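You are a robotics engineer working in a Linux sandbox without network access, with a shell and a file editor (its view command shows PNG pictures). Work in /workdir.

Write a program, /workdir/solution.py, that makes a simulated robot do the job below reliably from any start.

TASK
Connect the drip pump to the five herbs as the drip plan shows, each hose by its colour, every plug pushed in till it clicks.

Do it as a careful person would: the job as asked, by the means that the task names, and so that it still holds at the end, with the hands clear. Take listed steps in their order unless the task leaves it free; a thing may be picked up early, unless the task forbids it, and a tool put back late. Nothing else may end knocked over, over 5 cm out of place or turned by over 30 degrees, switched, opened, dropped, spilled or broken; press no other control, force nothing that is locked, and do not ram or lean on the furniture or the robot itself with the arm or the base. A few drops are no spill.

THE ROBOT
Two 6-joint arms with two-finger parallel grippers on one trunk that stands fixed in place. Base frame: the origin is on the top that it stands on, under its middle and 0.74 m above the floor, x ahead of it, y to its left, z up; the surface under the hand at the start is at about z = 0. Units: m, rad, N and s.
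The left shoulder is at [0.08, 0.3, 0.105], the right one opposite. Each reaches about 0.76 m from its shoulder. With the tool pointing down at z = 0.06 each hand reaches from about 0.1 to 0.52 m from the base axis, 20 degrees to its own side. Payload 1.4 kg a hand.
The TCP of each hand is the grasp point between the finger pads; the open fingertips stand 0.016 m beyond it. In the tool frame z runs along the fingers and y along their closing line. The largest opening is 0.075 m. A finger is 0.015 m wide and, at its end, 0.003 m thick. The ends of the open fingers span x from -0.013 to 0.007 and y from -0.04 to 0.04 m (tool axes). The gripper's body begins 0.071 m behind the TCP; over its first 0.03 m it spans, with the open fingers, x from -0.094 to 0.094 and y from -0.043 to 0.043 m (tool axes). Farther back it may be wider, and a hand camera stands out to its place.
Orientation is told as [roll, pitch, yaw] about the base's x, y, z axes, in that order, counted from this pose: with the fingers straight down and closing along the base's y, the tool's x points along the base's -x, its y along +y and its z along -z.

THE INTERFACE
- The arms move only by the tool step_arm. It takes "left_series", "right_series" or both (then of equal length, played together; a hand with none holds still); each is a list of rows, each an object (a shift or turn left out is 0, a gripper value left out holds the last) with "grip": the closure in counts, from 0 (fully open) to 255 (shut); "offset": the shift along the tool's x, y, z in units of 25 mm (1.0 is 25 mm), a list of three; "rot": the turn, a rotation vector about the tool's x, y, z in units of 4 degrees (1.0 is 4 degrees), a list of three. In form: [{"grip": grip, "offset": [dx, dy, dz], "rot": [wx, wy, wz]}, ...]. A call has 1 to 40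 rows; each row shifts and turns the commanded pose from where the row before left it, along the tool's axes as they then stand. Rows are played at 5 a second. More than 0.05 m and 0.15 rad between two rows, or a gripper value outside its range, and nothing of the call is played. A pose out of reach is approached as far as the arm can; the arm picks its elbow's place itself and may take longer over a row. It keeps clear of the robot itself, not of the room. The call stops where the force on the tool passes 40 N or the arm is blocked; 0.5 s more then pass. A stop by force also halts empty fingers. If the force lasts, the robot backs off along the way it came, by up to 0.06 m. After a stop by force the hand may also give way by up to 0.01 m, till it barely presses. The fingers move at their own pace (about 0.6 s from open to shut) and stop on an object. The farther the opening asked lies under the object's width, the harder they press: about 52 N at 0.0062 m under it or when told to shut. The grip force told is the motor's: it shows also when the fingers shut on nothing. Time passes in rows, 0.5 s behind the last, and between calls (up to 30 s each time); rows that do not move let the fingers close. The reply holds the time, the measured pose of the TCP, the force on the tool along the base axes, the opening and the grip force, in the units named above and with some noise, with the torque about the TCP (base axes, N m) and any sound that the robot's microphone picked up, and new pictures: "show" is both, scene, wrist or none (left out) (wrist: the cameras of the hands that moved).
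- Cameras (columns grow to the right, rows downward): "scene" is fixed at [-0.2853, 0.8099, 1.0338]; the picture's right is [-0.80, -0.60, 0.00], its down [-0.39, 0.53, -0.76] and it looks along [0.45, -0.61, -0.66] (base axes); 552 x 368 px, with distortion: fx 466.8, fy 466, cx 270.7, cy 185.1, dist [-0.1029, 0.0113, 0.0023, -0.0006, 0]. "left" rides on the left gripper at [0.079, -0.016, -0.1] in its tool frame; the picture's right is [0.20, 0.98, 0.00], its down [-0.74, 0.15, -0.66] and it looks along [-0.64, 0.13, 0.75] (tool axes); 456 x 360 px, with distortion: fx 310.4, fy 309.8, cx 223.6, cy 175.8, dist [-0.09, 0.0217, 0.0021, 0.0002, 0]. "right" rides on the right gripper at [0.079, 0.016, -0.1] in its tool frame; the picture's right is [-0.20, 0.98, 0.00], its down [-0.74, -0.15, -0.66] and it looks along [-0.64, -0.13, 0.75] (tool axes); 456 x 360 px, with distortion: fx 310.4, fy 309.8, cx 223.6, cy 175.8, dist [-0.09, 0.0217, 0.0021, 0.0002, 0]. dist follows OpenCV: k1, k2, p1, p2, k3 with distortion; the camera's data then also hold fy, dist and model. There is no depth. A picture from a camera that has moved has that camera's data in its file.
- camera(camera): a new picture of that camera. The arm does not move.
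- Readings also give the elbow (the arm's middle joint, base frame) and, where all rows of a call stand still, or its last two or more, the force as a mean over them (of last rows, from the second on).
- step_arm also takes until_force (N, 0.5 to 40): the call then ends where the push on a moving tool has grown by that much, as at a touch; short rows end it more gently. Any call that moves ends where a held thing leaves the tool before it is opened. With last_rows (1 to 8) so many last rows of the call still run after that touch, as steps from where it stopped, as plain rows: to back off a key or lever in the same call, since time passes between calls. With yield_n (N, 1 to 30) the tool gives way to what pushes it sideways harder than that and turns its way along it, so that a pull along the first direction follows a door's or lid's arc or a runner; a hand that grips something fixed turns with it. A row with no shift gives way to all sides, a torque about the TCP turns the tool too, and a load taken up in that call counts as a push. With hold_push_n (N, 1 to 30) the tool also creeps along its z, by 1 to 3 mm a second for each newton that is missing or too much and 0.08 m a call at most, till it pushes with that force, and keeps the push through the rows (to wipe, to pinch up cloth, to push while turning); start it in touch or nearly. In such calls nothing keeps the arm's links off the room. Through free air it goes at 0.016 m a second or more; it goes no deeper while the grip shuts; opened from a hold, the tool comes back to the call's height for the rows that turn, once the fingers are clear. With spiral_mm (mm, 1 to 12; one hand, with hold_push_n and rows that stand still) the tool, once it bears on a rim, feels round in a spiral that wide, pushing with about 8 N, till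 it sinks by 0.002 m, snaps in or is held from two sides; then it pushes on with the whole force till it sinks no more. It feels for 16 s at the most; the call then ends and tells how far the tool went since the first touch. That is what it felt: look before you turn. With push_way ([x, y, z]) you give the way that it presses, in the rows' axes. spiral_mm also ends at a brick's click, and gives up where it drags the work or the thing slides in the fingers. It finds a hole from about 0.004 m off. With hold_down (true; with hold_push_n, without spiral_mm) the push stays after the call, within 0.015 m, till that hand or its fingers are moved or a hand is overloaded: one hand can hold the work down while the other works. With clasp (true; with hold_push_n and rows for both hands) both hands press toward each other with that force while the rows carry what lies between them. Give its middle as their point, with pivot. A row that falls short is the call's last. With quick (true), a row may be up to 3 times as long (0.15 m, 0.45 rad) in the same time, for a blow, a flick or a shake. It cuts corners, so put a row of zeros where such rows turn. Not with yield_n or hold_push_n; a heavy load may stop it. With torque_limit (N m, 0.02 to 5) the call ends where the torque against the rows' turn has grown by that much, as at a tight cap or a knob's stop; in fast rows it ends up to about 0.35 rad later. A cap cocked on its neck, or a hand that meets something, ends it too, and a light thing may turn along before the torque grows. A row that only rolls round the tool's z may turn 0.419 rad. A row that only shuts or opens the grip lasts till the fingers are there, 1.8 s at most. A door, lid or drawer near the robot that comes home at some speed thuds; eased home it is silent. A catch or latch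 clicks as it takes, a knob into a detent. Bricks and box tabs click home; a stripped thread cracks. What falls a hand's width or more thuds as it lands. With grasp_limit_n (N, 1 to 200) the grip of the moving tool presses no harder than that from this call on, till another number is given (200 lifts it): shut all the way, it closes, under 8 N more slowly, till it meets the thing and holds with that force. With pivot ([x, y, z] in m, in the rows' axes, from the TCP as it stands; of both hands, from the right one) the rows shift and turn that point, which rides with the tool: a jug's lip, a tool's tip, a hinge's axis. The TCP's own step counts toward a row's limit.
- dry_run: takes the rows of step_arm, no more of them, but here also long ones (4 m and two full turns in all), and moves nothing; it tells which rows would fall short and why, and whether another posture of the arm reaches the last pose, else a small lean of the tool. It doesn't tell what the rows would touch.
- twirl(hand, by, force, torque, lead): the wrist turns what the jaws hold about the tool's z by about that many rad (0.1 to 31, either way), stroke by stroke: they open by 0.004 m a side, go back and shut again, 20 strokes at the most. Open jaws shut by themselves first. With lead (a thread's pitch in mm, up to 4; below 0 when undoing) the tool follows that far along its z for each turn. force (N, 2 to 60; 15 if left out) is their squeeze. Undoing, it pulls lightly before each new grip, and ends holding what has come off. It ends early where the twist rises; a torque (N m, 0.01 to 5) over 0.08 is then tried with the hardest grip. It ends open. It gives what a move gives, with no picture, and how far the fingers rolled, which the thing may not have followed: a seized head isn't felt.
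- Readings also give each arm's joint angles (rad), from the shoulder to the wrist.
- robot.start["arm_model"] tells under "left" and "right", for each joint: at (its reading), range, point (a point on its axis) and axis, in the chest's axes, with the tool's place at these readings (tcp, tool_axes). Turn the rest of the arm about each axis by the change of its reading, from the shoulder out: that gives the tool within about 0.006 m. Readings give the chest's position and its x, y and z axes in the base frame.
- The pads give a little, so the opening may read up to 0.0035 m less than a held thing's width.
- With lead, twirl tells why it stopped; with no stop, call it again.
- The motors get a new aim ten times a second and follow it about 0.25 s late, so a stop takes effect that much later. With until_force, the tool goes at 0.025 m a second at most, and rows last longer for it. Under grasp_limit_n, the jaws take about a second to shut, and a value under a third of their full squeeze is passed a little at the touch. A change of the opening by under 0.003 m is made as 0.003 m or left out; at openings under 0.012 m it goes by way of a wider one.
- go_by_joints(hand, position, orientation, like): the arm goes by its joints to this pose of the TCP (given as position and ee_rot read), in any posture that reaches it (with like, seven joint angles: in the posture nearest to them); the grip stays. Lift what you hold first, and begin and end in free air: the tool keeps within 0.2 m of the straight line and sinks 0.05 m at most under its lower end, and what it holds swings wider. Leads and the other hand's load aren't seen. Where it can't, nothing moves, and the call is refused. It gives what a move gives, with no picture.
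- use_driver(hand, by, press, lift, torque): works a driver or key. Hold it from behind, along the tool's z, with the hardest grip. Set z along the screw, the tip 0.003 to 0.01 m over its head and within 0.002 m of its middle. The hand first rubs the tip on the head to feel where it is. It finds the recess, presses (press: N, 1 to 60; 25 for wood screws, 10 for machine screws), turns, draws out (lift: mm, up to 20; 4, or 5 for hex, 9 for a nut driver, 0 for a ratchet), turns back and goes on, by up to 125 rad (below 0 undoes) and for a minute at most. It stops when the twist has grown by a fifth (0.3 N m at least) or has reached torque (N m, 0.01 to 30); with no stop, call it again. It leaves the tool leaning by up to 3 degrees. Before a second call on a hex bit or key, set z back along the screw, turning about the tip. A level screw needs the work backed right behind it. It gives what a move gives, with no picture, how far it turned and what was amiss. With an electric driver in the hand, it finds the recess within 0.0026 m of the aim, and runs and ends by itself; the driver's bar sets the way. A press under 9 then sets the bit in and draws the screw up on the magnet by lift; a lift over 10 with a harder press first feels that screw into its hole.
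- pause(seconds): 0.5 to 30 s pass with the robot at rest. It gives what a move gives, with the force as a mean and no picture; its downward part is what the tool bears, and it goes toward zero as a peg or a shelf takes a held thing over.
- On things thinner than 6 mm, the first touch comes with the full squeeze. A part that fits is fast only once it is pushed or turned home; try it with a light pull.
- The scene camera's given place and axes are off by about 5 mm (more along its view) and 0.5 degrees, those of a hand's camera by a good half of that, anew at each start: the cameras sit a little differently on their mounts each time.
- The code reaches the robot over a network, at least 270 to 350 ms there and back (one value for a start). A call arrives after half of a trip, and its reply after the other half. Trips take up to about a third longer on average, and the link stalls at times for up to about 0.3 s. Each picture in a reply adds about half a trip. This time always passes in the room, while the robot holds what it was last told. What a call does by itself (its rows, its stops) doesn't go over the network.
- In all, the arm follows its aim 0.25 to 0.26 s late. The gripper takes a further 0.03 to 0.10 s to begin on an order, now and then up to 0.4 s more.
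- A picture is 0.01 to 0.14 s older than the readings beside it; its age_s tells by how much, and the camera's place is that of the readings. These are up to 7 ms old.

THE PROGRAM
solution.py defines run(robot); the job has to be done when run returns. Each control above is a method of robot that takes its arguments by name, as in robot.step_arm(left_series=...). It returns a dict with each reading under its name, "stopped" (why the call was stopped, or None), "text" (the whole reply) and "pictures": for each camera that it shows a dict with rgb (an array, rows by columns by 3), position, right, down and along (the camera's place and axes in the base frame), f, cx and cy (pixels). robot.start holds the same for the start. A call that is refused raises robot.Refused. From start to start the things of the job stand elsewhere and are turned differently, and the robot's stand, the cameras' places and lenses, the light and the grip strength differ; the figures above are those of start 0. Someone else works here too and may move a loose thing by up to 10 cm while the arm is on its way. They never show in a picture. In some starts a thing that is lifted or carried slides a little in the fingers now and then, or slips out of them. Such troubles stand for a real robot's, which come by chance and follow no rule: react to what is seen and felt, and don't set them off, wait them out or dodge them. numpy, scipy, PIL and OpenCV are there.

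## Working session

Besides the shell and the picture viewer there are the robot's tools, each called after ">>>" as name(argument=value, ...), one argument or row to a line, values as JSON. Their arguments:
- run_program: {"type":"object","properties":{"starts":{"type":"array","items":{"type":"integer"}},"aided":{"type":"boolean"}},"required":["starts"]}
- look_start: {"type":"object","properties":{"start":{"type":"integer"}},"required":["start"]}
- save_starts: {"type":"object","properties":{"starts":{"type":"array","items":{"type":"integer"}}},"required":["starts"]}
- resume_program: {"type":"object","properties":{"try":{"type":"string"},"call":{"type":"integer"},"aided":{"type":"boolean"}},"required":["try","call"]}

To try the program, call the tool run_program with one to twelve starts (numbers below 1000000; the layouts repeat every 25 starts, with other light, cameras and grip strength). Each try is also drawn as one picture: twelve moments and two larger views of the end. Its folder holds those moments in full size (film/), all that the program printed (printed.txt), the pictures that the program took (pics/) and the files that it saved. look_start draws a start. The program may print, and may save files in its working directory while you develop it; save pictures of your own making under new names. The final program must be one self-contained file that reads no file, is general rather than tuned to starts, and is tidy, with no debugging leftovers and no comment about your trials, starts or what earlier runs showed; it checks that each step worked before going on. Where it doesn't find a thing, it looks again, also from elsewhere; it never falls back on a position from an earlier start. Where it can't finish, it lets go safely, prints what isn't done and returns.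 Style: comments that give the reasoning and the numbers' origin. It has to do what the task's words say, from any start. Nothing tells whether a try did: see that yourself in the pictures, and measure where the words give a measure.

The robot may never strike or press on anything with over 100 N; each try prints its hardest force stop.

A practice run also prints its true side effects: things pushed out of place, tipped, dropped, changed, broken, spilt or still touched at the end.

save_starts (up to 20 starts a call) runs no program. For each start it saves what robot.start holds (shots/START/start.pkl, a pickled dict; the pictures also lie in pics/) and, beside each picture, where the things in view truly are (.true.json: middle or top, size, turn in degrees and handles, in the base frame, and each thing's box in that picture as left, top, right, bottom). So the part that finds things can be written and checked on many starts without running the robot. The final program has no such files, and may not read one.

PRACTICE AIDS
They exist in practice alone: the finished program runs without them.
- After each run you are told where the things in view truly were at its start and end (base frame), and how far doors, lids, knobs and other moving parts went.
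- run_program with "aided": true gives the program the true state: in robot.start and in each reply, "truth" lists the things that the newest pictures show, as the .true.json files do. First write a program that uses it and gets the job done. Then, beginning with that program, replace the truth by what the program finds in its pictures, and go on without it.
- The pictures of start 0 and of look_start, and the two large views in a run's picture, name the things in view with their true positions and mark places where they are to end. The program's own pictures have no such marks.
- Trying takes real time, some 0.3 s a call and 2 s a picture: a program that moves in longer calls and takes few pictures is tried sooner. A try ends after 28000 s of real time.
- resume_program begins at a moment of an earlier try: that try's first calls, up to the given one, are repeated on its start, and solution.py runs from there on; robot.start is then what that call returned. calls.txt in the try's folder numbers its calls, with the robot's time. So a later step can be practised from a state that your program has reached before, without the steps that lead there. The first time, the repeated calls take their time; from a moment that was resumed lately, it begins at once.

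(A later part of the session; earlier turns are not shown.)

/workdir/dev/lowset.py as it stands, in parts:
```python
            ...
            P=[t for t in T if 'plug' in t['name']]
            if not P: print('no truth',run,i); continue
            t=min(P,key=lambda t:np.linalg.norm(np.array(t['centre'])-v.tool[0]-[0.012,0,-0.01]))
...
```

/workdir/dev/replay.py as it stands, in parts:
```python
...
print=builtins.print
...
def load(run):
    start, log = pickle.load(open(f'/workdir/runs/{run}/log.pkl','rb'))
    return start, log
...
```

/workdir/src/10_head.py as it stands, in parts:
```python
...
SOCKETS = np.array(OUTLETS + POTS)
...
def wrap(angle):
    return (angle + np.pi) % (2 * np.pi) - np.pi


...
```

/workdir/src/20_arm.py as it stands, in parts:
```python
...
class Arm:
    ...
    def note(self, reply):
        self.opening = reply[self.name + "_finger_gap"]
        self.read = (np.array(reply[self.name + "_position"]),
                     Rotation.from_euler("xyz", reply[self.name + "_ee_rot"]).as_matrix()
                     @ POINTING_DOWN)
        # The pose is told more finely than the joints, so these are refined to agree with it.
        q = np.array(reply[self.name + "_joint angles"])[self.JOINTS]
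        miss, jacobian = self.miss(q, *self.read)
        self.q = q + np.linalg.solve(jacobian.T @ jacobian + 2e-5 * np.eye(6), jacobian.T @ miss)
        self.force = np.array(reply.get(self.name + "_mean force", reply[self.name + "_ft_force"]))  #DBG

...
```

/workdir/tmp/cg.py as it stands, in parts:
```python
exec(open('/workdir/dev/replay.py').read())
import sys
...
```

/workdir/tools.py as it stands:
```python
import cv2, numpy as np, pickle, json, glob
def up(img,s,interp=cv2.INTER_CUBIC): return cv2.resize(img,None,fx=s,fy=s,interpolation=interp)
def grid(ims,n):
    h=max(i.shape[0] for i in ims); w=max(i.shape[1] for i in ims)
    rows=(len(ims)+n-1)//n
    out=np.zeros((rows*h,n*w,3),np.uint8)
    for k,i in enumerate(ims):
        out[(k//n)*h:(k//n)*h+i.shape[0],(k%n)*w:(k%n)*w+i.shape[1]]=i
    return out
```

View /workdir/tmp/p.png

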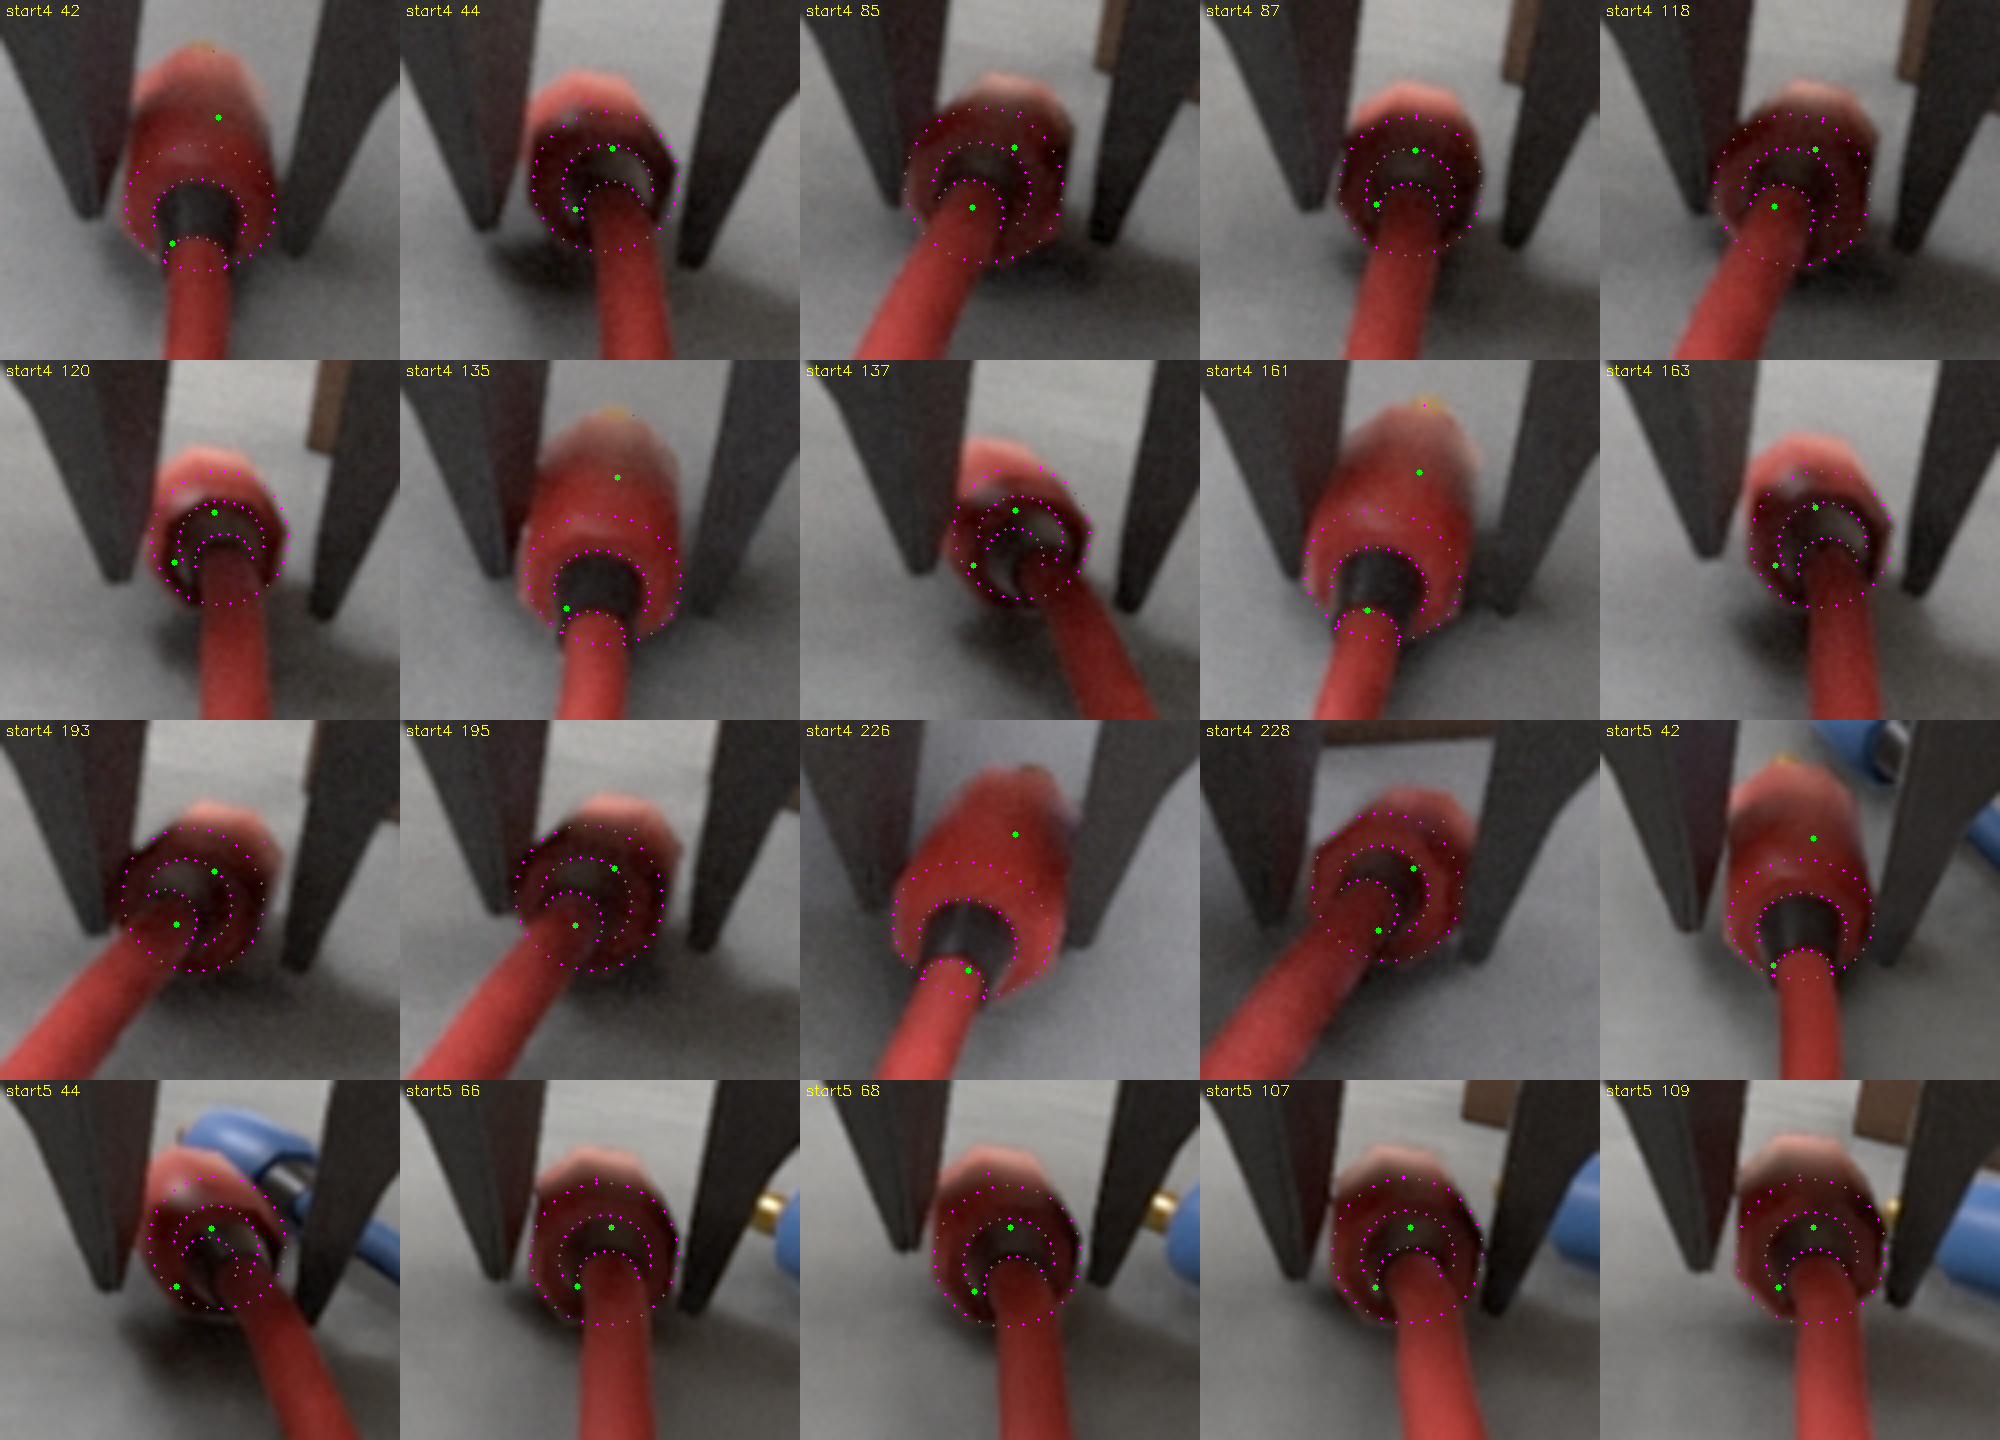

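```bash
cd /workdir && cat dev/stats.sh && bash dev/stats.sh 023 2>&1 | tail -40; grep -hE "in hand|spiral|ring" runs/023_start0/dbg.txt runs/023_start5/dbg.txt | cut -c1-140 | head -90
```

```text
#!/bin/sh
# usage: stats.sh RUN : troubles, spirals and pushes of a batch
cd /workdir/runs
cat $1_*/dbg.txt | grep -E "^(Trying|The |Letting|Not )" | sed -E 's/(red|green|blue|yellow|white) //; s/(left|right) //g; s/row [0-9]+//' | cut -c1-110 | sort | uniq -c | sort -rn
echo spirals; cat $1_*/dbg.txt | grep "^   spiral" | awk '{k=$2; if(index($0,"snap"))k=k" snap"; c[k]++} END{for(k in c)print k,c[k]}'
echo pushes; for f in $1_*/dbg.txt; do awk -v f=$f '/spiral/{ph="1:"} /regrasp/{ph="2:"} /^     F/{ if(index($0,"snap") && !d && $2!=2){printf "%s%s%s ",ph,$2,($3=="rock"?"r":""); d=1} } /spiral|regrasp/{d=0; if(index($0,"snap")){printf "S ";d=1}} END{print " " f}' $f; done
     12 Trying again: the plug is not where it was seen.
     10 Trying again: the hose cannot be reached.
     10 Trying again: the fingers did not close on the plug alone.
      4 Trying again: the plug does not lie where it can be taken like this.
      4 Trying again: the fingers missed the hose.
      2 Trying again: the plug does not find its hole.
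      2 Trying again: the arm stopped: stopped in  (hand): the force on the tool passed its limit at 52 N (the reading
      2 Trying again: the arm stopped: stopped in  (hand): the force on the tool passed its limit at 49 N (the reading
      2 Trying again: the arm stopped: stopped in  (hand): the force on the tool passed its limit at 48 N (the reading
      1 Trying again: the plug sits badly in the fingers.
      1 Trying again: the plug has slipped from the fingers.
      1 Trying again: the plug has dropped out of its socket.
      1 Trying again: the arm stopped: stopped in  (hand): the held thing the tool; the commanded pose is now the meas
      1 Trying again: the arm stopped: stopped in  (hand): the force on the tool passed its limit at 61 N (the reading
      1 Trying again: the arm stopped: stopped in  (hand): the force on the tool passed its limit at 55 N (the reading
      1 Trying again: the arm stopped: stopped in  (hand): the force on the tool passed its limit at 51 N (the reading
      1 Trying again: the arm stopped: stopped in  (hand): the force on the tool passed its limit at 46 N (the reading
      1 Trying again: the arm stopped: stopped in  (hand): the force on the tool passed its limit at 44 N (the reading
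      1 Trying again: the arm stopped: stopped in  (hand): the force on the tool passed its limit at 43 N (the reading
      1 The hand could not be lifted: the arm stopped: stopped in  (hand): the force on the tool passed its limit at 5
      1 The arm's aim stays as it is: it found no way there; nothing moved
spirals
sank 49
None 43
stopped 5
sank snap 22
pushes
2:26r 1:21 S 1:21r 1:21 2:22r 1:16r  023_start0/dbg.txt
S 2:17r 2:17r 1:21 1:21r S 1:16r 1:16r  023_start14/dbg.txt
2:17r 2:17r 1:21r 2:26 1:21r 1:21r 1:21 1:21r 1:21r 1:16  023_start15/dbg.txt
1:21r 1:16r 1:16r 1:21 S 1:21r 2:17 1:21r 1:21  023_start2/dbg.txt
2:22r 1:16 2:17r 2:26 1:21 S S 1:21 2:22r 1:21r  023_start21/dbg.txt
S 1:21 1:21r 1:16r 2:17r 2:22r S S 1:21 1:16  023_start23/dbg.txt
S 1:21 1:16r 1:21r 2:17r 1:16r 1:16r S 1:21r  023_start4/dbg.txt
S 1:21r S 1:21r 2:22r 1:21r 1:21 S 1:21r 1:16  023_start5/dbg.txt
S 1:16r S 1:16r S 1:16r 2:26 S 1:21r S  023_start7/dbg.txt
S 1:16r 2:22r 2:17r 1:21r 1:16r 1:16r S 1:21r S  023_start8/dbg.txt
   in hand seat [ 1.8  0.3 17. ] tilt 41.3 skew -0.3 roll 0 q 0.44 turned -2.8 q 0.45 ERR [ 5. -5.  0.] pitch -1.4
   ring [ 0.2  0.9 -0.5] q 0.72
   spiral None tip [ 9.1 -1.2 -5. ] twist [ 1.7 11.8  0.9] F [-4.  0. -3.] 
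   in hand seat [ 1.5  1.5 16.8] tilt 41.6 skew -0.1 roll 0 q 0.51 turned -0.0 q 0.52 ERR [ 7. -5. -0.] pitch 0.5
   ring [ 0.3 -0.5 -0.9] q 0.71
   spiral stopped in row 3 (left hand): the force on the tool passed its limit at 40 N (the readings are from after the stop); the commanded
   in hand seat [ 1.   0.6 18.2] tilt 41.2 skew 0.0 roll 0 q 0.47 turned 2.0 q 0.48 ERR [ 1. -5. -0.] pitch -1.5
   ring [-0.1 -0.1 -0.8] q 0.61
   spiral sank tip [13.   0.3 -0.9] twist [ 1.4  4.9 -1.4] F [0. 0. 1.] heard: snap
   in hand seat [-0.7 -0.6 14.4] tilt 41.6 skew 0.1 roll 0 q 0.45 turned 0.3 q 0.45 ERR [ 3. -5. -1.] pitch -0.7
   ring [ 0.5  2.3 -0.7] q 0.68
   spiral None tip [  3.2  -9.7 -18.2] twist [ 3.8 14.2  1.1] F [-5.  1. -1.] 
   in hand seat [-0.8 -1.2 14.7] tilt 41.5 skew 0.1 roll 0 q 0.46 turned 0.5 q 0.48 ERR [ 3. -6. -1.] pitch -1.5
   ring [ 0.4  1.1 -0.6] q 0.65
   spiral None tip [  3.6  -1.9 -17. ] twist [-1.9 11.9  2.5] F [-3.  1. -1.] 
   in hand seat [-0.6 -0.2 14.4] tilt 41.9 skew 1.0 roll 0 q 0.46 turned -1.3 q 0.48 ERR [ 3. -5. -1.] pitch -1.3
   ring [ 0.3  1.6 -0. ] q 0.74
   spiral sank tip [12.8 -0.4 -3.1] twist [ 0.5  7.1 -0.1] F [-0. -0. -2.] 
   in hand seat [ 2.  -1.2 17.2] tilt 41.7 skew 0.0 roll 0 q 0.47 turned -0.9 q 0.48 ERR [ 7. -7. -1.] pitch 0.2
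   ring [ 0.2 -0.5 -0.1] q 0.66
   spiral sank tip [14.3 -0.6 -2.5] twist [-0.   5.1  1.7] F [-1. -0.  1.] 
   in hand seat [ 1.3 -0.3 17.2] tilt 41.7 skew -0.1 roll 0 q 0.40 turned -5.0 q 0.42 ERR [14. -7.  0.] pitch 7.6
   ring [ 0.6 -0.6  0.5] q 0.62
   spiral sank tip [-2.2  7.3 -7.5] twist [ 2.5  5.6 -0. ] F [-4.  2. -1.] 
   in hand seat [ 0.8 -0.6 17.5] tilt 41.6 skew -0.2 roll 0 q 0.39 turned -4.6 q 0.40 ERR [14. -9. -1.] pitch 8.9
   ring [ 0.2 -1.4 -0.5] q 0.54
   spiral None tip [ -0.6   1.8 -15.2] twist [ 5.6 10.8 -1.5] F [ 1. -2.  1.] 
   in hand seat [ 0.9 -0.4 17.3] tilt 41.5 skew -0.2 roll 0 q 0.40 turned 0.1 q 0.40 ERR [13. -8. -0.] pitch 9.1
   ring [ 0.2 -1.5 -0.3] q 0.57
   spiral None tip [ 0.6  2.1 -3.5] twist [ 4.5  9.3 -1.6] F [ 1. -1.  2.] 
   in hand seat [ 0.1  0.8 16.2] tilt 41.5 skew -0.1 roll 0 q 0.50 turned -1.6 q 0.51 ERR [ 5. -7. -1.] pitch -0.1
   ring [ 0.2 -1.3 -0.7] q 0.73
   spiral sank tip [ 9.8  2.  -1.1] twist [ 2.5  6.2 -1. ] F [-2.  0. -0.] 
   in hand seat [ 1.1  1.8 19.7] tilt 40.8 skew -0.2 roll 0 q 0.57 turned 0.3 q 0.58 ERR [ 5. -5.  0.] pitch 0.2
   ring [-0.1 -0.9  0. ] q 0.76
   spiral sank tip [9.6 2.3 0.1] twist [ 1.5  6.  -2.3] F [ 0. -1. -0.] 
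   in hand seat [-0.9  1.  12.6] tilt 42.1 skew 0.1 roll 0 q 0.45 turned 1.7 q 0.45 ERR [2. 2. 2.] pitch -0.7
   ring [ 0.7 -0.9  0.4] q 0.68
   spiral sank tip [12.6  2.  -2.8] twist [-2.3  8.5  0.3] F [ 3. -0.  2.] heard: snap
   in hand seat [ 0.3  1.  15.9] tilt 41.1 skew -0.2 roll 0 q 0.51 turned 2.0 q 0.52 ERR [5. 3. 1.] pitch -0.7
   ring [0.  0.5 0.6] q 0.79
   spiral None tip [11.7 -0.1 -3.5] twist [ 5.3  7.7 -3.1] F [-1.  0. -1.] 
   in hand seat [ 2.  -0.7 16.4] tilt 41.7 skew 0.2 roll 0 q 0.47 turned 1.6 q 0.47 ERR [ 5.  3. -2.] pitch -0.1
   ring [ 0.1  1.5 -1.4] q 0.62
   spiral sank tip [16.6 -2.6 -1.5] twist [-1.   3.4 -0.1] F [1. 1. 2.] heard: snap
   in hand seat [ 4.9 -0.2 19.6] tilt 42.0 skew -0.1 roll 0 q 0.32 turned -7.1 q 0.33 ERR [17.  2. -3.] pitch -1.9
   ring [-0.1 -0.2 -0.7] q 0.61
   spiral None tip [15.1  8.3  2.6] twist [-7.4  7.5  3.3] F [-2.  3.  1.] 
   in hand seat [ 6.8 -1.6 20.5] tilt 41.7 skew 0.6 roll 0 q 0.41 turned 4.0 q 0.43 ERR [15.  0. -6.] pitch -3.2
   ring [ 0.   0.1 -0.9] q 0.48
   spiral None tip [13.9  5.8  2.4] twist [-7.5  7.8  2.6] F [-1.  0.  0.] 
   in hand seat [ 0.7 -0.8 15.5] tilt 41.4 skew 0.4 roll 0 q 0.46 turned 0.8 q 0.46 ERR [ 9.  1. -1.] pitch 0.5
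   ring [ 0.1  0.2 -0.9] q 0.60
   spiral sank tip [14.7 -0.8 -1.5] twist [-3.9  5.9  2.8] F [-2.  2.  0.] 
   in hand seat [ 0.3  0.9 17.2] tilt 40.8 skew -0.0 roll 0 q 0.46 turned 2.8 q 0.48 ERR [3. 3. 1.] pitch -3.4
   ring [ 0.3 -0.2 -0.2] q 0.74
   spiral None tip [ 7.7  0.1 -7.5] twist [-2.5 11.7  1.5] F [-6. -3. -1.] 
   in hand seat [-0.8  1.4 14.9] tilt 40.8 skew -0.1 roll 0 q 0.49 turned 1.1 q 0.50 ERR [4. 3. 0.] pitch -0.5
   ring [ 0.1 -0.3 -0. ] q 0.62
   spiral sank tip [10.7  0.8  0.2] twist [-0.5  3.5 -1.5] F [-2. -0.  1.] 
   in hand seat [-1.2  0.2 16.1] tilt 41.7 skew -0.6 roll 0 q 0.53 turned -3.3 q 0.55 ERR [ 5.  2. -0.] pitch -1.6
   ring [ 0.3 -0.7  0.2] q 0.72
   spiral sank tip [12.8 -0.2 -3.2] twist [ 0.1  6.  -1.2] F [ 0. -1. -2.] 
   in hand seat [ 2.1  0.3 17.6] tilt 41.5 skew -0.7 roll 0 q 0.56 turned -5.0 q 0.59 ERR [2. 2. 1.] pitch -0.7
   ring [-0.2  0.   0.3] q 0.61
   spiral sank tip [14.2 -0.4 -3.6] twist [ 1.8  6.6 -2.4] F [-0. -1.  2.] heard: snap
   in hand seat [ 1.2  1.1 17.3] tilt 41.4 skew -0.5 roll 0 q 0.51 turned 1.4 q 0.52 ERR [6. 3. 2.] pitch 0.2
   ring [-0.  -0.2  0.9] q 0.64
   spiral None tip [12.9  0.8 -3. ] twist [-2.1 10.2 -1.6] F [-9. 10. -5.] 
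   in hand seat [ 1.4  0.1 15.4] tilt 41.1 skew 0.5 roll 0 q 0.57 turned -4.5 q 0.60 ERR [ 3.  3. -0.] pitch 0.1
   ring [0.1 1.1 0. ] q 0.60
   spiral sank tip [ 9.7 -1.4  0.3] twist [-1.1  3.5  1.1] F [-0.  1.  1.] 
```

```bash
cd /workdir && cat src/40_calib.py
```

```text
# ---------------------------------------------------------------------------- calibration

class Adjustment:
    """Fits the arms' calibrations and the panel's place to the plugs and sockets seen in many
    views. The plugs fix the table's plane, the sockets' spacing fixes the scale, and the open
    fingertips tie each camera to its hand."""

    def __init__(self, arms, views, panel):
        self.arms, self.views, self.panel = arms, views, panel
        self.rings = [find_rings(view) for view in views]
        self.tips = [find_fingertips(view) if view.opening > 0.07 else None for view in views]
        self.ring_marks = [(np.zeros(0, int), np.zeros((0, 2))) for _ in views]
        self.plug_marks = [[] for _ in views]
        self.plugs = []
        seen = [(i, plug) for i, view in enumerate(views) for colour in COLOURS
                for plug in find_plugs(view, colour, Panel(panel.middle[0] + 0.05, 0, 0))
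                if plug.whole and plug.barrel > 0.7 and plug.range < 0.55]
        # Uncalibrated views agree within 0.12 m, and a hose's two ends lie far wider apart.
        for i, plug in sorted(seen, key=lambda item: item[1].range):
            same = [k for k, other in enumerate(self.plugs) if other.colour == plug.colour
                    and np.linalg.norm(other.place - plug.place) < 0.12]
            if not same:
                self.plugs.append(plug)
            self.plug_marks[i].append((same[0] if same else len(self.plugs) - 1, plug.pixel))

    def match_rings(self):
        """Place the row of sockets by vote, then name each ring seen."""
        hits = [view.hit(rings, SOCKET_Z * UP) for view, rings in zip(self.views, self.rings) if len(rings)]
        if sum(map(len, hits)) < 12:
            raise Trouble("too few sockets were seen")
        x = np.median(np.vstack(hits)[:, 0])
        best = None
        for yaw in np.radians(np.arange(-12, 12.1, 1.5)):
            panel = Panel(x, 0, yaw)
            points = np.vstack([view.hit(rings, panel.middle, panel.inward)
                                for view, rings in zip(self.views, self.rings) if len(rings)])
            along = (points[np.abs(points[:, 2] - SOCKET_Z) < 0.02] - panel.middle) @ panel.left
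            for shift in np.arange(-0.2, 0.2, 0.003):
                off = np.abs(along[:, None] - shift - SOCKETS).min(axis=1)
                votes = np.maximum(1 - off / 0.015, 0).sum()
                if best is None or votes > best[0]:
                    best = (votes, Panel(*(panel.middle + shift * panel.left)[:2], yaw))
        self.panel = best[1]
        self.name_rings(0.018)

    def name_rings(self, tolerance):
        sockets = self.panel.socket(slice(None))
        for i, (view, rings) in enumerate(zip(self.views, self.rings)):
            if len(rings):
                points = view.hit(rings, self.panel.middle, self.panel.inward)
                off = np.linalg.norm(points[:, None] - sockets, axis=2)
                near = off.min(axis=1) < tolerance
                self.ring_marks[i] = (off.argmin(axis=1)[near], rings[near])

    def fit(self, *losses):
        """Returns the median error in pixels of each arm's views."""
        size = len(Arm.PRIOR)
        count = size * len(self.arms)
        prior = np.r_[np.tile(Arm.PRIOR, len(self.arms)), self.panel.middle[:2],
                      self.panel.yaw, np.ravel([[*plug.place[:2], BARREL_R] for plug in self.plugs])]
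        # A plug may lie on another hose, so its height is only nearly known.
        spread = np.r_[np.tile(Arm.SPREAD, len(self.arms)), 0.1, 0.1, 0.1,
                       np.tile([0.2, 0.2, 0.0006], len(self.plugs))]
        values = prior.copy()
        values[:count] = np.concatenate([arm.calibration for arm in self.arms])
        posed = {}

        def errors(values):
            sockets = Panel(*values[count:count + 3]).socket(slice(None))
            plugs = values[count + 3:].reshape(-1, 3)
            result = []
            for view, marks, (names, rings), tips in zip(self.views, self.plug_marks, self.ring_marks,
                                                         self.tips):
                calibration = values[size * self.arms.index(view.arm):][:size]
                if posed.get(view) != calibration.tobytes():
                    posed[view] = calibration.tobytes()
                    view.calibrate(calibration)
                points = [sockets[names]] + [plugs[k] for k, _ in marks]
                pixels = [rings] + [pixel for _, pixel in marks]
                if tips is not None:
                    points.append(view.tool[0] + FINGERTIPS @ view.tool[1].T)
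                    pixels.append(tips)
                result.append((view.project(np.vstack(points)) - np.vstack(pixels)).ravel())
            return result

        # Marks are good to half a pixel; the robust loss drops a plug that was moved meanwhile.
        for loss in losses:
            values = least_squares(lambda v: np.r_[np.concatenate(errors(v)) / 0.5, (v - prior) / spread],
                                   values, x_scale=np.minimum(spread, 0.01), loss=loss, f_scale=2.5,
                                   max_nfev=15, ftol=1e-4).x
        for k, arm in enumerate(self.arms):
            arm.calibration = values[size * k:size * (k + 1)]
        self.panel = Panel(*values[count:count + 3])
        for plug, place in zip(self.plugs, values[count + 3:].reshape(-1, 3)):
            plug.place = place
        left = errors(values)
        return [np.median(np.abs(np.concatenate([e for e, view in zip(left, self.views) if view.arm is arm])))
                for arm in self.arms]

    def run(self):
        self.fit("linear", "soft_l1", "cauchy")
        self.match_rings()
        self.fit("soft_l1", "cauchy")
        self.name_rings(0.005)
        return self.fit("cauchy")
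```

```bash
cd /workdir && cat > tmp/sp.py <<'EOF'
exec(open('/workdir/dev/replay.py').read())
import sys
rows=[]
for run in sorted(sum([glob.glob('/workdir/runs/%s_*'%r) for r in sys.argv[1].split(',')],[])):
    run=os.path.basename(run)
    try: start,log=load(run)
    except Exception: continue
    pump=[t for t in start['truth'] if 'pump' in t['name']]
    if run.endswith('start0'): print([ (t['name'],t['centre']) for t in start['truth'] if 'plug' not in t['name']])
    y0=pump[0]['centre'][1] if pump else None
    for i,r in enumerate(log):
        if r['tag']=='spiral' and log[i-1]['tag']=='before':
            b=log[i-1]
            name='left' if np.linalg.norm(np.subtract(r['left_position'],b['left_position']))>np.linalg.norm(np.subtract(r['right_position'],b['right_position'])) else 'right'
            tcp=np.array(b[name+'_position'])
            def near(rr):
                T=[t for t in rr['truth'] if t['name'].endswith(' plug')]
                return T
            T=near(b)
            if not T: continue
            # the held plug: at socket height and not seated
            c=[t for t in T if 0.035<t['centre'][2]<0.065 and t['centre'][0]<0.409 and t['centre'][0]>0.37]
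            if not c: print(run,i,'no truth'); continue
            t=min(c,key=lambda t:np.linalg.norm(t['centre']-tcp))
            e=min([u for u in near(r) if u['name']==t['name']],key=lambda u:np.linalg.norm(np.subtract(u['centre'],t['centre'])))
            ys=y0+SOCKETS; k=np.argmin(abs(ys-t['centre'][1]))
            pitch=np.radians(t['tilt']-90); yaw=np.radians(wrap(np.radians(t['yaw']+90))*57.3); 
            yaw=(yaw+np.pi/2)%np.pi-np.pi/2
            ok=e['centre'][0]>0.4105
            rows.append((ok,(t['centre'][0]-0.407)*1000,(t['centre'][1]-ys[k]+0.0235*yaw)*1000,(t['centre'][2]-0.05)*1000,t['tilt']-90,np.degrees(yaw),k,name[0],run,i,e['centre'][0],(r['stopped'] or '')[:25],r['time']-b['time']))
for r in sorted(rows,key=lambda r:r[0]): print('%d gap %4.0f y %5.1f z %4.0f tilt %3d yaw %3.0f sock %2d %s %s %d end %.3f %s %.0fs'%r)
EOF
python tmp/sp.py 023
```

```text
[('blue hose', [0.397, -0.14, 0.004]), ('yellow hose', [0.17, 0.051, 0.004]), ('red hose', [0.372, -0.038, 0.004]), ('white hose', [0.224, -0.104, 0.004]), ('green hose', [0.32, -0.032, 0.004])]Traceback (most recent call last):
  File "/workdir/tmp/sp.py", line 26, in <module>
    ys=y0+SOCKETS; k=np.argmin(abs(ys-t['centre'][1]))
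       ~~^~~~~~~~
TypeError: unsupported operand type(s) for +: 'NoneType' and 'float'
```

```bash
cd /workdir && python - <<'EOF'
s=open('tmp/sp.py').read()
s=s.replace("""    pump=[t for t in start['truth'] if 'pump' in t['name']]
    if run.endswith('start0'): print([ (t['name'],t['centre']) for t in start['truth'] if 'plug' not in t['name']])
    y0=pump[0]['centre'][1] if pump else None
""","""    py=log[-1]['panel'][1]
    home={}
    for r in log:
        for t in r.get('truth',[]):
            if t['name'].endswith('plug') and 0.417<t['centre'][0]<0.421 and abs(t['centre'][2]-0.05)<0.002:
                k=np.argmin(abs(py+SOCKETS-t['centre'][1])); home[k]=t['centre'][1]-SOCKETS[k]
    y0=np.mean(list(home.values())) if home else py
    print(run,'y0 %.4f sd %.4f gauge %.4f'%(y0,np.std(list(home.values())),py-y0))
""")
open('tmp/sp.py','w').write(s)
EOF
python tmp/sp.py 023
```

```text
023_start0 y0 -0.0001 sd 0.0006 gauge -0.0061
023_start14 y0 0.0000 sd 0.0000 gauge 0.0021
023_start15 y0 -0.1001 sd 0.0005 gauge 0.0003
023_start2 y0 0.0002 sd 0.0004 gauge 0.0006
023_start21 y0 -0.1000 sd 0.0006 gauge 0.0070
023_start23 y0 0.0000 sd 0.0000 gauge 0.0045
023_start4 y0 -0.0502 sd 0.0004 gauge 0.0002
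023_start5 y0 0.0498 sd 0.0004 gauge 0.0022
023_start7 y0 0.0000 sd 0.0000 gauge 0.0012
023_start8 y0 0.0000 sd 0.0000 gauge -0.0054
0 gap   -9 y -18.4 z    0 tilt   1 yaw -50 sock  9 r 023_start0 234 end 0.407  18s
0 gap   -9 y -31.9 z   -2 tilt   1 yaw -83 sock  9 r 023_start0 240 end 0.407  19s
0 gap  -18 y   5.4 z    0 tilt  -8 yaw   8 sock  7 l 023_start0 316 end 0.396 stopped in row 3 (left ha 12s
0 gap  -16 y   3.8 z   -1 tilt  -9 yaw   9 sock  7 l 023_start0 324 end 0.398  18s
0 gap  -16 y   3.8 z    5 tilt  -9 yaw   9 sock  7 l 023_start0 332 end 0.399  18s
0 gap  -10 y  -1.3 z   -2 tilt  -1 yaw  -1 sock  3 l 023_start0 404 end 0.410 stopped in row 3 (left ha 8s
0 gap   -9 y  33.4 z    2 tilt   1 yaw  84 sock  8 r 023_start14 594 end 0.407  18s
0 gap   -9 y  -1.3 z    0 tilt   1 yaw  -1 sock  6 l 023_start15 73 end 0.407  19s
0 gap   -8 y  -4.3 z   -2 tilt   1 yaw  -1 sock  6 l 023_start15 79 end 0.407  19s
0 gap   -9 y -13.8 z    3 tilt   0 yaw -38 sock  1 r 023_start2 425 end 0.407  17s
0 gap   -8 y  -6.2 z   -3 tilt   0 yaw -22 sock  1 r 023_start2 433 end 0.406  18s
0 gap   -2 y  33.7 z    1 tilt   1 yaw  87 sock  5 l 023_start21 288 end 0.407  19s
0 gap   -2 y  30.9 z   -3 tilt   1 yaw  73 sock  5 l 023_start21 295 end 0.407  18s
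0 gap   -6 y -13.4 z    2 tilt   5 yaw  13 sock  4 r 023_start4 243 end 0.406  18s
0 gap  -20 y  13.7 z    5 tilt   2 yaw  33 sock  4 r 023_start5 124 end 0.406  15s
0 gap  -19 y  31.9 z    3 tilt   3 yaw  70 sock  4 r 023_start5 131 end 0.406  18s
0 gap   -1 y   0.2 z   -4 tilt  -1 yaw  -2 sock  0 l 023_start7 169 end 0.370 stopped in row 3 (left ha 2s
0 gap  -16 y -32.3 z   -1 tilt  -3 yaw -86 sock  7 l 023_start7 271 end 0.390 stopped in row 3 (left ha 3s
0 gap  -15 y  31.4 z   -4 tilt  -3 yaw  79 sock  7 l 023_start7 279 end 0.400  18s
0 gap  -11 y  30.4 z    4 tilt  -4 yaw  79 sock  7 l 023_start7 287 end 0.399  18s
0 gap  -10 y  -1.8 z    1 tilt   0 yaw  -2 sock  8 r 023_start7 381 end 0.410 stopped in row 3 (right h 19s
0 gap   -7 y  -2.8 z   -1 tilt   1 yaw  -2 sock  6 l 023_start8 55 end 0.407  19s
0 gap   -6 y  -2.8 z   -2 tilt   2 yaw  -2 sock  6 l 023_start8 62 end 0.407  19s
0 gap   -8 y -13.7 z    1 tilt   1 yaw -26 sock  5 l 023_start8 133 end 0.407  19s
0 gap   -8 y -29.5 z   -2 tilt   1 yaw -67 sock  5 l 023_start8 141 end 0.407  18s
0 gap   -5 y   5.7 z    1 tilt   0 yaw  14 sock  1 r 023_start8 364 end 0.406  16s
1 gap   -4 y  25.6 z    2 tilt   2 yaw  67 sock  5 l 023_start0 71 end 0.415  18s
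1 gap  -10 y -14.4 z    0 tilt  -1 yaw -33 sock  0 l 023_start0 110 end 0.415 stopped in row 3 (left ha 10s
1 gap   -5 y   0.5 z   -1 tilt   2 yaw   1 sock  2 l 023_start0 196 end 0.419 stopped in row 3 (left ha 12s
1 gap   -8 y  39.1 z    5 tilt   2 yaw  90 sock  9 r 023_start0 247 end 0.415 stopped in row 3 (right h 12s
1 gap  -12 y   8.5 z    2 tilt   0 yaw  18 sock  4 r 023_start0 269 end 0.414 stopped in row 3 (right h 8s
1 gap   -7 y  -1.9 z    0 tilt   0 yaw   0 sock  7 l 023_start0 363 end 0.414 stopped in row 3 (left ha 12s
1 gap   -9 y   0.6 z    2 tilt   1 yaw  -1 sock  9 r 023_start14 53 end 0.419 stopped in row 3 (right h 8s
1 gap   -8 y  -2.4 z    0 tilt  -1 yaw  -1 sock  4 l 023_start14 71 end 0.411  18s
1 gap  -10 y  -2.0 z    2 tilt   0 yaw   0 sock  6 l 023_start14 126 end 0.411  19s
1 gap   -4 y   1.1 z    3 tilt   3 yaw   5 sock  0 r 023_start14 402 end 0.413 stopped in row 3 (right h 5s
1 gap   -8 y -37.5 z    0 tilt  -1 yaw -89 sock  7 l 023_start14 468 end 0.413 stopped in row 3 (left ha 8s
1 gap   -3 y -26.9 z    1 tilt   1 yaw -68 sock  3 l 023_start14 492 end 0.419 stopped in row 3 (left ha 9s
1 gap  -10 y  31.8 z   -2 tilt   2 yaw  75 sock  8 r 023_start14 601 end 0.415 stopped in row 3 (right h 6s
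1 gap  -10 y  31.3 z    0 tilt  -1 yaw  74 sock  1 r 023_start14 623 end 0.415  19s
1 gap   -8 y  -2.3 z    4 tilt   1 yaw  -1 sock  6 l 023_start15 86 end 0.415 stopped in row 3 (left ha 12s
1 gap   -9 y   2.1 z    1 tilt   0 yaw  -0 sock  2 r 023_start15 129 end 0.414 stopped in row 3 (right h 10s
1 gap   -6 y   8.7 z    2 tilt   2 yaw  16 sock  9 r 023_start15 162 end 0.415 stopped in row 3 (right h 14s
1 gap   -7 y -33.3 z    2 tilt   1 yaw -84 sock  4 r 023_start15 183 end 0.414 stopped in row 3 (right h 14s
1 gap   -8 y  27.2 z    2 tilt   1 yaw  71 sock  5 l 023_start15 251 end 0.414 stopped in row 3 (left ha 4s
1 gap   -9 y   1.6 z    0 tilt   0 yaw   6 sock  0 l 023_start15 276 end 0.414 stopped in row 3 (left ha 10s
1 gap   -7 y  31.3 z    0 tilt   1 yaw  76 sock  7 r 023_start15 301 end 0.411 stopped in row 3 (right h 6s
1 gap   -8 y   5.3 z   -2 tilt  -1 yaw  15 sock  3 l 023_start15 325 end 0.413 stopped in row 3 (left ha 6s
1 gap   -6 y -34.6 z    1 tilt   2 yaw -87 sock  8 r 023_start15 368 end 0.415 stopped in row 3 (right h 10s
1 gap   -7 y  33.7 z    2 tilt   2 yaw  82 sock  1 r 023_start15 391 end 0.418 stopped in row 3 (right h 12s
1 gap   -9 y   6.8 z    1 tilt   0 yaw  22 sock  5 l 023_start2 54 end 0.415 stopped in row 3 (left ha 14s
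1 gap   -7 y   1.0 z    0 tilt   0 yaw   3 sock  0 l 023_start2 79 end 0.416  18s
1 gap   -4 y   0.2 z    1 tilt   0 yaw   1 sock  7 l 023_start2 121 end 0.418  18s
1 gap   -5 y   0.2 z    1 tilt   1 yaw   1 sock  3 r 023_start2 151 end 0.415  18s
1 gap   -8 y  31.5 z    1 tilt   1 yaw  75 sock  9 r 023_start2 184 end 0.418 stopped in row 3 (right h 8s
1 gap   -9 y   1.6 z    0 tilt   0 yaw   2 sock  4 r 023_start2 203 end 0.415 stopped in row 3 (right h 10s
1 gap  -14 y  -3.2 z    1 tilt  -2 yaw   0 sock  2 l 023_start2 352 end 0.413 stopped in row 3 (left ha 4s
1 gap   -5 y  30.4 z    1 tilt   1 yaw  77 sock  8 r 023_start2 400 end 0.417 stopped in row 3 (right h 15s
1 gap  -10 y  -9.7 z    3 tilt   0 yaw -28 sock  1 r 023_start2 441 end 0.413 stopped in row 3 (right h 8s
1 gap   -5 y   0.8 z    0 tilt   1 yaw   2 sock  6 l 023_start21 99 end 0.414 stopped in row 3 (left ha 9s
1 gap   -6 y  -1.4 z   -1 tilt   0 yaw  -1 sock  2 l 023_start21 135 end 0.414 stopped in row 3 (left ha 4s
1 gap   -3 y  30.5 z    0 tilt   2 yaw  72 sock  9 r 023_start21 166 end 0.414 stopped in row 3 (right h 4s
1 gap  -10 y   2.8 z    2 tilt   0 yaw   2 sock  4 r 023_start21 200 end 0.414 stopped in row 3 (right h 10s
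1 gap  -12 y   7.6 z    1 tilt  -3 yaw  16 sock  7 r 023_start21 239 end 0.413 stopped in row 3 (right h 9s
1 gap   -3 y   5.5 z   -1 tilt   1 yaw  11 sock  3 r 023_start21 260 end 0.418 stopped in row 3 (right h 9s
1 gap   -2 y  29.4 z    4 tilt   1 yaw  74 sock  5 l 023_start21 303 end 0.418 stopped in row 3 (left ha 8s
1 gap   -3 y -34.3 z    0 tilt   2 yaw -86 sock  0 l 023_start21 322 end 0.415 stopped in row 3 (left ha 13s
1 gap   -7 y  29.9 z    0 tilt   1 yaw  68 sock  8 r 023_start21 346 end 0.415 stopped in row 3 (right h 6s
1 gap   -7 y -14.8 z    1 tilt   0 yaw -36 sock  1 r 023_start21 380 end 0.415 stopped in row 3 (right h 12s
1 gap   -7 y  -8.2 z    0 tilt   1 yaw -15 sock  5 l 023_start23 108 end 0.419 stopped in row 3 (left ha 6s
1 gap   -5 y -33.2 z    4 tilt   5 yaw -81 sock  0 l 023_start23 128 end 0.414 stopped in row 3 (left ha 4s
1 gap   -7 y  35.6 z    1 tilt   2 yaw  82 sock  9 r 023_start23 161 end 0.415 stopped in row 3 (right h 10s
1 gap   -9 y  10.7 z    2 tilt   6 yaw  26 sock  4 r 023_start23 183 end 0.415 stopped in row 3 (right h 5s
1 gap   -9 y  -1.6 z    1 tilt   1 yaw   1 sock  6 l 023_start23 218 end 0.415 stopped in row 3 (left ha 13s
1 gap   -7 y  -0.0 z   -1 tilt   1 yaw  -0 sock  2 l 023_start23 315 end 0.414  19s
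1 gap   -7 y  -0.0 z    1 tilt   0 yaw  -0 sock  7 l 023_start23 373 end 0.419 stopped in row 3 (left ha 14s
1 gap   -5 y  -0.0 z    0 tilt   0 yaw  -0 sock  3 l 023_start23 392 end 0.419 stopped in row 3 (left ha 9s
1 gap  -11 y  -1.2 z    1 tilt   0 yaw  -3 sock  8 r 023_start23 420 end 0.416 stopped in row 3 (right h 18s
1 gap   -5 y  12.1 z    2 tilt   0 yaw  32 sock  1 r 023_start23 446 end 0.414 stopped in row 3 (right h 4s
1 gap   -6 y -32.4 z    1 tilt   2 yaw -77 sock  6 l 023_start4 57 end 0.419 stopped in row 3 (left ha 14s
1 gap   -8 y  -0.2 z    0 tilt   1 yaw  -1 sock  2 l 023_start4 73 end 0.415  19s
1 gap   -1 y   0.8 z   -1 tilt   1 yaw  -1 sock  0 r 023_start4 177 end 0.416  18s
1 gap   -1 y  -0.0 z   -4 tilt   3 yaw  -3 sock  0 r 023_start4 185 end 0.415 stopped in row 3 (right h 6s
1 gap   -6 y  36.9 z    1 tilt   1 yaw  87 sock  9 r 023_start4 206 end 0.417  18s
1 gap   -4 y   9.4 z   -1 tilt   5 yaw  20 sock  4 r 023_start4 250 end 0.413 stopped in row 3 (right h 9s
1 gap   -5 y   0.6 z   -1 tilt   0 yaw   1 sock  7 r 023_start4 285 end 0.415  19s
1 gap   -7 y -22.1 z   -3 tilt  -1 yaw -52 sock  3 l 023_start4 334 end 0.414  19s
1 gap   -8 y  -2.6 z    0 tilt   1 yaw  -7 sock  8 r 023_start4 366 end 0.419 stopped in row 3 (right h 6s
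1 gap  -10 y -19.7 z    0 tilt   0 yaw -56 sock  1 r 023_start4 386 end 0.415  19s
1 gap   -4 y  15.8 z    1 tilt   1 yaw  43 sock  6 l 023_start5 53 end 0.419 stopped in row 3 (left ha 16s
1 gap   -9 y  -1.6 z    0 tilt   1 yaw  -2 sock  2 l 023_start5 71 end 0.415  19s
1 gap   -9 y -16.3 z    1 tilt   0 yaw -45 sock  9 r 023_start5 105 end 0.419 stopped in row 3 (right h 7s
1 gap  -12 y  -6.2 z    0 tilt  -1 yaw -18 sock  4 r 023_start5 233 end 0.414 stopped in row 3 (right h 12s
1 gap   -5 y  -6.9 z    1 tilt   3 yaw -15 sock  5 l 023_start5 257 end 0.413  18s
1 gap   -6 y  -4.9 z    2 tilt   0 yaw -10 sock  0 l 023_start5 295 end 0.415 stopped in row 3 (left ha 7s
1 gap   -8 y -29.7 z    2 tilt   2 yaw -73 sock  7 l 023_start5 330 end 0.416 stopped in row 3 (left ha 10s
1 gap   -6 y  25.4 z    0 tilt   1 yaw  59 sock  3 l 023_start5 354 end 0.419 stopped in row 3 (left ha 15s
1 gap  -10 y -24.0 z    0 tilt   0 yaw -59 sock  8 l 023_start5 371 end 0.414  19s
1 gap   -8 y  29.3 z    0 tilt   0 yaw  71 sock  1 r 023_start5 396 end 0.413 stopped in row 3 (right h 4s
1 gap   -4 y  25.7 z    1 tilt   2 yaw  65 sock  6 l 023_start7 72 end 0.418 stopped in row 3 (left ha 5s
1 gap   -9 y  -1.8 z    1 tilt   0 yaw  -2 sock  2 l 023_start7 103 end 0.416  18s
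1 gap   -3 y  32.5 z    0 tilt   1 yaw  84 sock  5 l 023_start7 150 end 0.419 stopped in row 3 (left ha 5s
1 gap   -6 y  -2.4 z    1 tilt   1 yaw  -1 sock  0 l 023_start7 186 end 0.411 stopped in row 3 (left ha 10s
1 gap   -8 y  35.7 z    2 tilt   1 yaw  87 sock  9 r 023_start7 208 end 0.419 stopped in row 3 (right h 12s
1 gap  -11 y  -0.5 z    0 tilt   0 yaw  -6 sock  4 r 023_start7 224 end 0.415 stopped in row 3 (right h 10s
1 gap   -6 y -20.6 z    2 tilt   1 yaw -55 sock  7 l 023_start7 314 end 0.414  18s
1 gap   -4 y  -0.2 z   -1 tilt  -1 yaw  -3 sock  3 l 023_start7 353 end 0.418 stopped in row 3 (left ha 6s
1 gap  -10 y  25.0 z    0 tilt   1 yaw  61 sock  1 r 023_start7 408 end 0.419 stopped in row 3 (right h 17s
1 gap   -6 y  -1.8 z    4 tilt   2 yaw  -2 sock  6 l 023_start8 70 end 0.419 stopped in row 3 (left ha 7s
1 gap   -5 y  -0.0 z    0 tilt   0 yaw  -0 sock  2 r 023_start8 87 end 0.415 stopped in row 3 (right h 9s
1 gap   -8 y  -4.9 z    4 tilt   0 yaw  -7 sock  5 l 023_start8 148 end 0.414 stopped in row 3 (left ha 10s
1 gap   -6 y  -0.4 z   -1 tilt   0 yaw  -1 sock  0 l 023_start8 184 end 0.413  18s
1 gap   -3 y   5.1 z    0 tilt   2 yaw  10 sock  7 l 023_start8 232 end 0.413  18s
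1 gap   -3 y  34.7 z   -2 tilt   8 yaw  87 sock  7 l 023_start8 239 end 0.413 stopped in row 3 (left ha 12s
1 gap   -4 y   5.1 z    1 tilt   0 yaw  10 sock  3 l 023_start8 263 end 0.416  19s
1 gap   -7 y  -7.0 z    3 tilt   1 yaw -17 sock  9 r 023_start8 286 end 0.417 stopped in row 3 (right h 13s
1 gap   -9 y -15.8 z    1 tilt  -2 yaw -41 sock  4 r 023_start8 306 end 0.418 stopped in row 3 (right h 12s
1 gap   -4 y  -2.5 z    2 tilt   1 yaw  -6 sock  8 r 023_start8 336 end 0.413 stopped in row 3 (right h 14s
1 gap   -7 y  34.2 z   -1 tilt   5 yaw  81 sock  1 r 023_start8 373 end 0.418 stopped in row 3 (right h 12s
```

```bash
cd /workdir && python - <<'EOF'
s=open('tmp/sp.py').read()
s=s.replace("+0.0235*yaw","").replace("    print(run,'y0","    #print(run,'y0")
s=s[:s.index('for r in sorted(rows')]+'''
A=np.array([r[:5] for r in rows],float)
for r in rows:
    if not r[0] and len(sys.argv)>2: print('gap %4.0f y %5.1f z %4.0f tilt %3d'%r[1:5],r[6:10])
for nm,c in (('gap',1),('y',2),('z',3),('tilt',4)):
    v=np.round(A[:,c]); print(nm,' '.join('%d:%d/%d'%(u,A[v==u,0].sum(),(v==u).sum()) for u in np.unique(v)))
t=np.round(A[:,3]+23.5*np.radians(A[:,4])); print('tip z (tilt up)',' '.join('%d:%d/%d'%(u,A[t==u,0].sum(),(t==u).sum()) for u in np.unique(t)))
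'''
open('tmp/sp.py','w').write(s)
EOF
python tmp/sp.py 023 1; python tmp/sp.py 025
```

```text
gap   -9 y   2.1 z    0 tilt   1 (np.int64(9), 'r', '023_start0', 234)
gap   -9 y   2.1 z   -2 tilt   1 (np.int64(9), 'r', '023_start0', 240)
gap  -18 y   2.1 z    0 tilt  -8 (np.int64(7), 'l', '023_start0', 316)
gap  -16 y   0.1 z   -1 tilt  -9 (np.int64(7), 'l', '023_start0', 324)
gap  -16 y   0.1 z    5 tilt  -9 (np.int64(7), 'l', '023_start0', 332)
gap  -10 y  -0.9 z   -2 tilt  -1 (np.int64(3), 'l', '023_start0', 404)
gap   -9 y  -1.0 z    2 tilt   1 (np.int64(8), 'r', '023_start14', 594)
gap   -9 y  -0.9 z    0 tilt   1 (np.int64(6), 'l', '023_start15', 73)
gap   -8 y  -3.9 z   -2 tilt   1 (np.int64(6), 'l', '023_start15', 79)
gap   -9 y   1.8 z    3 tilt   0 (np.int64(1), 'r', '023_start2', 425)
gap   -8 y   2.8 z   -3 tilt   0 (np.int64(1), 'r', '023_start2', 433)
gap   -2 y  -2.0 z    1 tilt   1 (np.int64(5), 'l', '023_start21', 288)
gap   -2 y   1.0 z   -3 tilt   1 (np.int64(5), 'l', '023_start21', 295)
gap   -6 y -18.8 z    2 tilt   5 (np.int64(4), 'r', '023_start4', 243)
gap  -20 y   0.2 z    5 tilt   2 (np.int64(4), 'r', '023_start5', 124)
gap  -19 y   3.2 z    3 tilt   3 (np.int64(4), 'r', '023_start5', 131)
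gap   -1 y   1.0 z   -4 tilt  -1 (np.int64(0), 'l', '023_start7', 169)
gap  -16 y   3.0 z   -1 tilt  -3 (np.int64(7), 'l', '023_start7', 271)
gap  -15 y  -1.0 z   -4 tilt  -3 (np.int64(7), 'l', '023_start7', 279)
gap  -11 y  -2.0 z    4 tilt  -4 (np.int64(7), 'l', '023_start7', 287)
gap  -10 y  -1.0 z    1 tilt   0 (np.int64(8), 'r', '023_start7', 381)
gap   -7 y  -2.0 z   -1 tilt   1 (np.int64(6), 'l', '023_start8', 55)
gap   -6 y  -2.0 z   -2 tilt   2 (np.int64(6), 'l', '023_start8', 62)
gap   -8 y  -3.0 z    1 tilt   1 (np.int64(5), 'l', '023_start8', 133)
gap   -8 y  -2.0 z   -2 tilt   1 (np.int64(5), 'l', '023_start8', 141)
gap   -5 y   0.0 z    1 tilt   0 (np.int64(1), 'r', '023_start8', 364)
gap -20:0/1 -19:0/1 -18:0/1 -16:0/3 -15:0/1 -14:1/1 -12:3/3 -11:2/3 -10:9/11 -9:11/16 -8:13/17 -7:14/15 -6:11/13 -5:10/11 -4:9/9 -3:7/7 -2:1/3 -1:2/3
y -19:0/1 -4:0/1 -3:1/2 -2:13/18 -1:18/23 0:26/30 1:24/26 2:10/14 3:1/4
z -4:1/3 -3:1/3 -2:3/8 -1:10/13 0:28/31 1:25/29 2:16/18 3:3/5 4:5/6 5:1/3
tilt -9:0/2 -8:0/1 -4:0/1 -3:1/3 -2:2/2 -1:8/10 0:29/33 1:30/40 2:15/17 3:3/4 5:3/4 6:1/1 8:1/1
tip z (tilt up) -5:0/2 -4:0/1 -3:2/5 -2:1/6 -1:8/10 0:29/31 1:23/28 2:16/18 3:6/7 4:5/7 5:1/1 6:2/3
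gap -13:0/1 -12:0/2 -7:2/2 -6:1/1 -5:2/2 -4:1/2 -3:1/1 -2:1/5 -1:2/13 0:2/4 1:1/1
y -4:0/1 -3:0/1 -2:3/6 -1:1/5 0:7/14 1:2/5 2:0/2
z -7:0/2 -6:0/4 -5:0/2 -4:0/3 -3:0/2 -2:1/3 -1:2/2 0:5/7 1:2/5 3:1/2 4:1/1 7:1/1
tilt -7:0/2 -5:0/1 -4:0/3 -3:1/3 -2:1/5 -1:1/7 0:5/8 1:1/1 8:1/1 11:1/1 13:1/1 36:1/1
tip z (tilt up) -9:0/1 -8:0/1 -7:0/3 -6:0/2 -5:0/3 -4:0/2 -3:0/2 -2:1/4 -1:3/4 0:4/5 1:1/3 5:1/1 6:1/1 12:1/1 19:1/1
```

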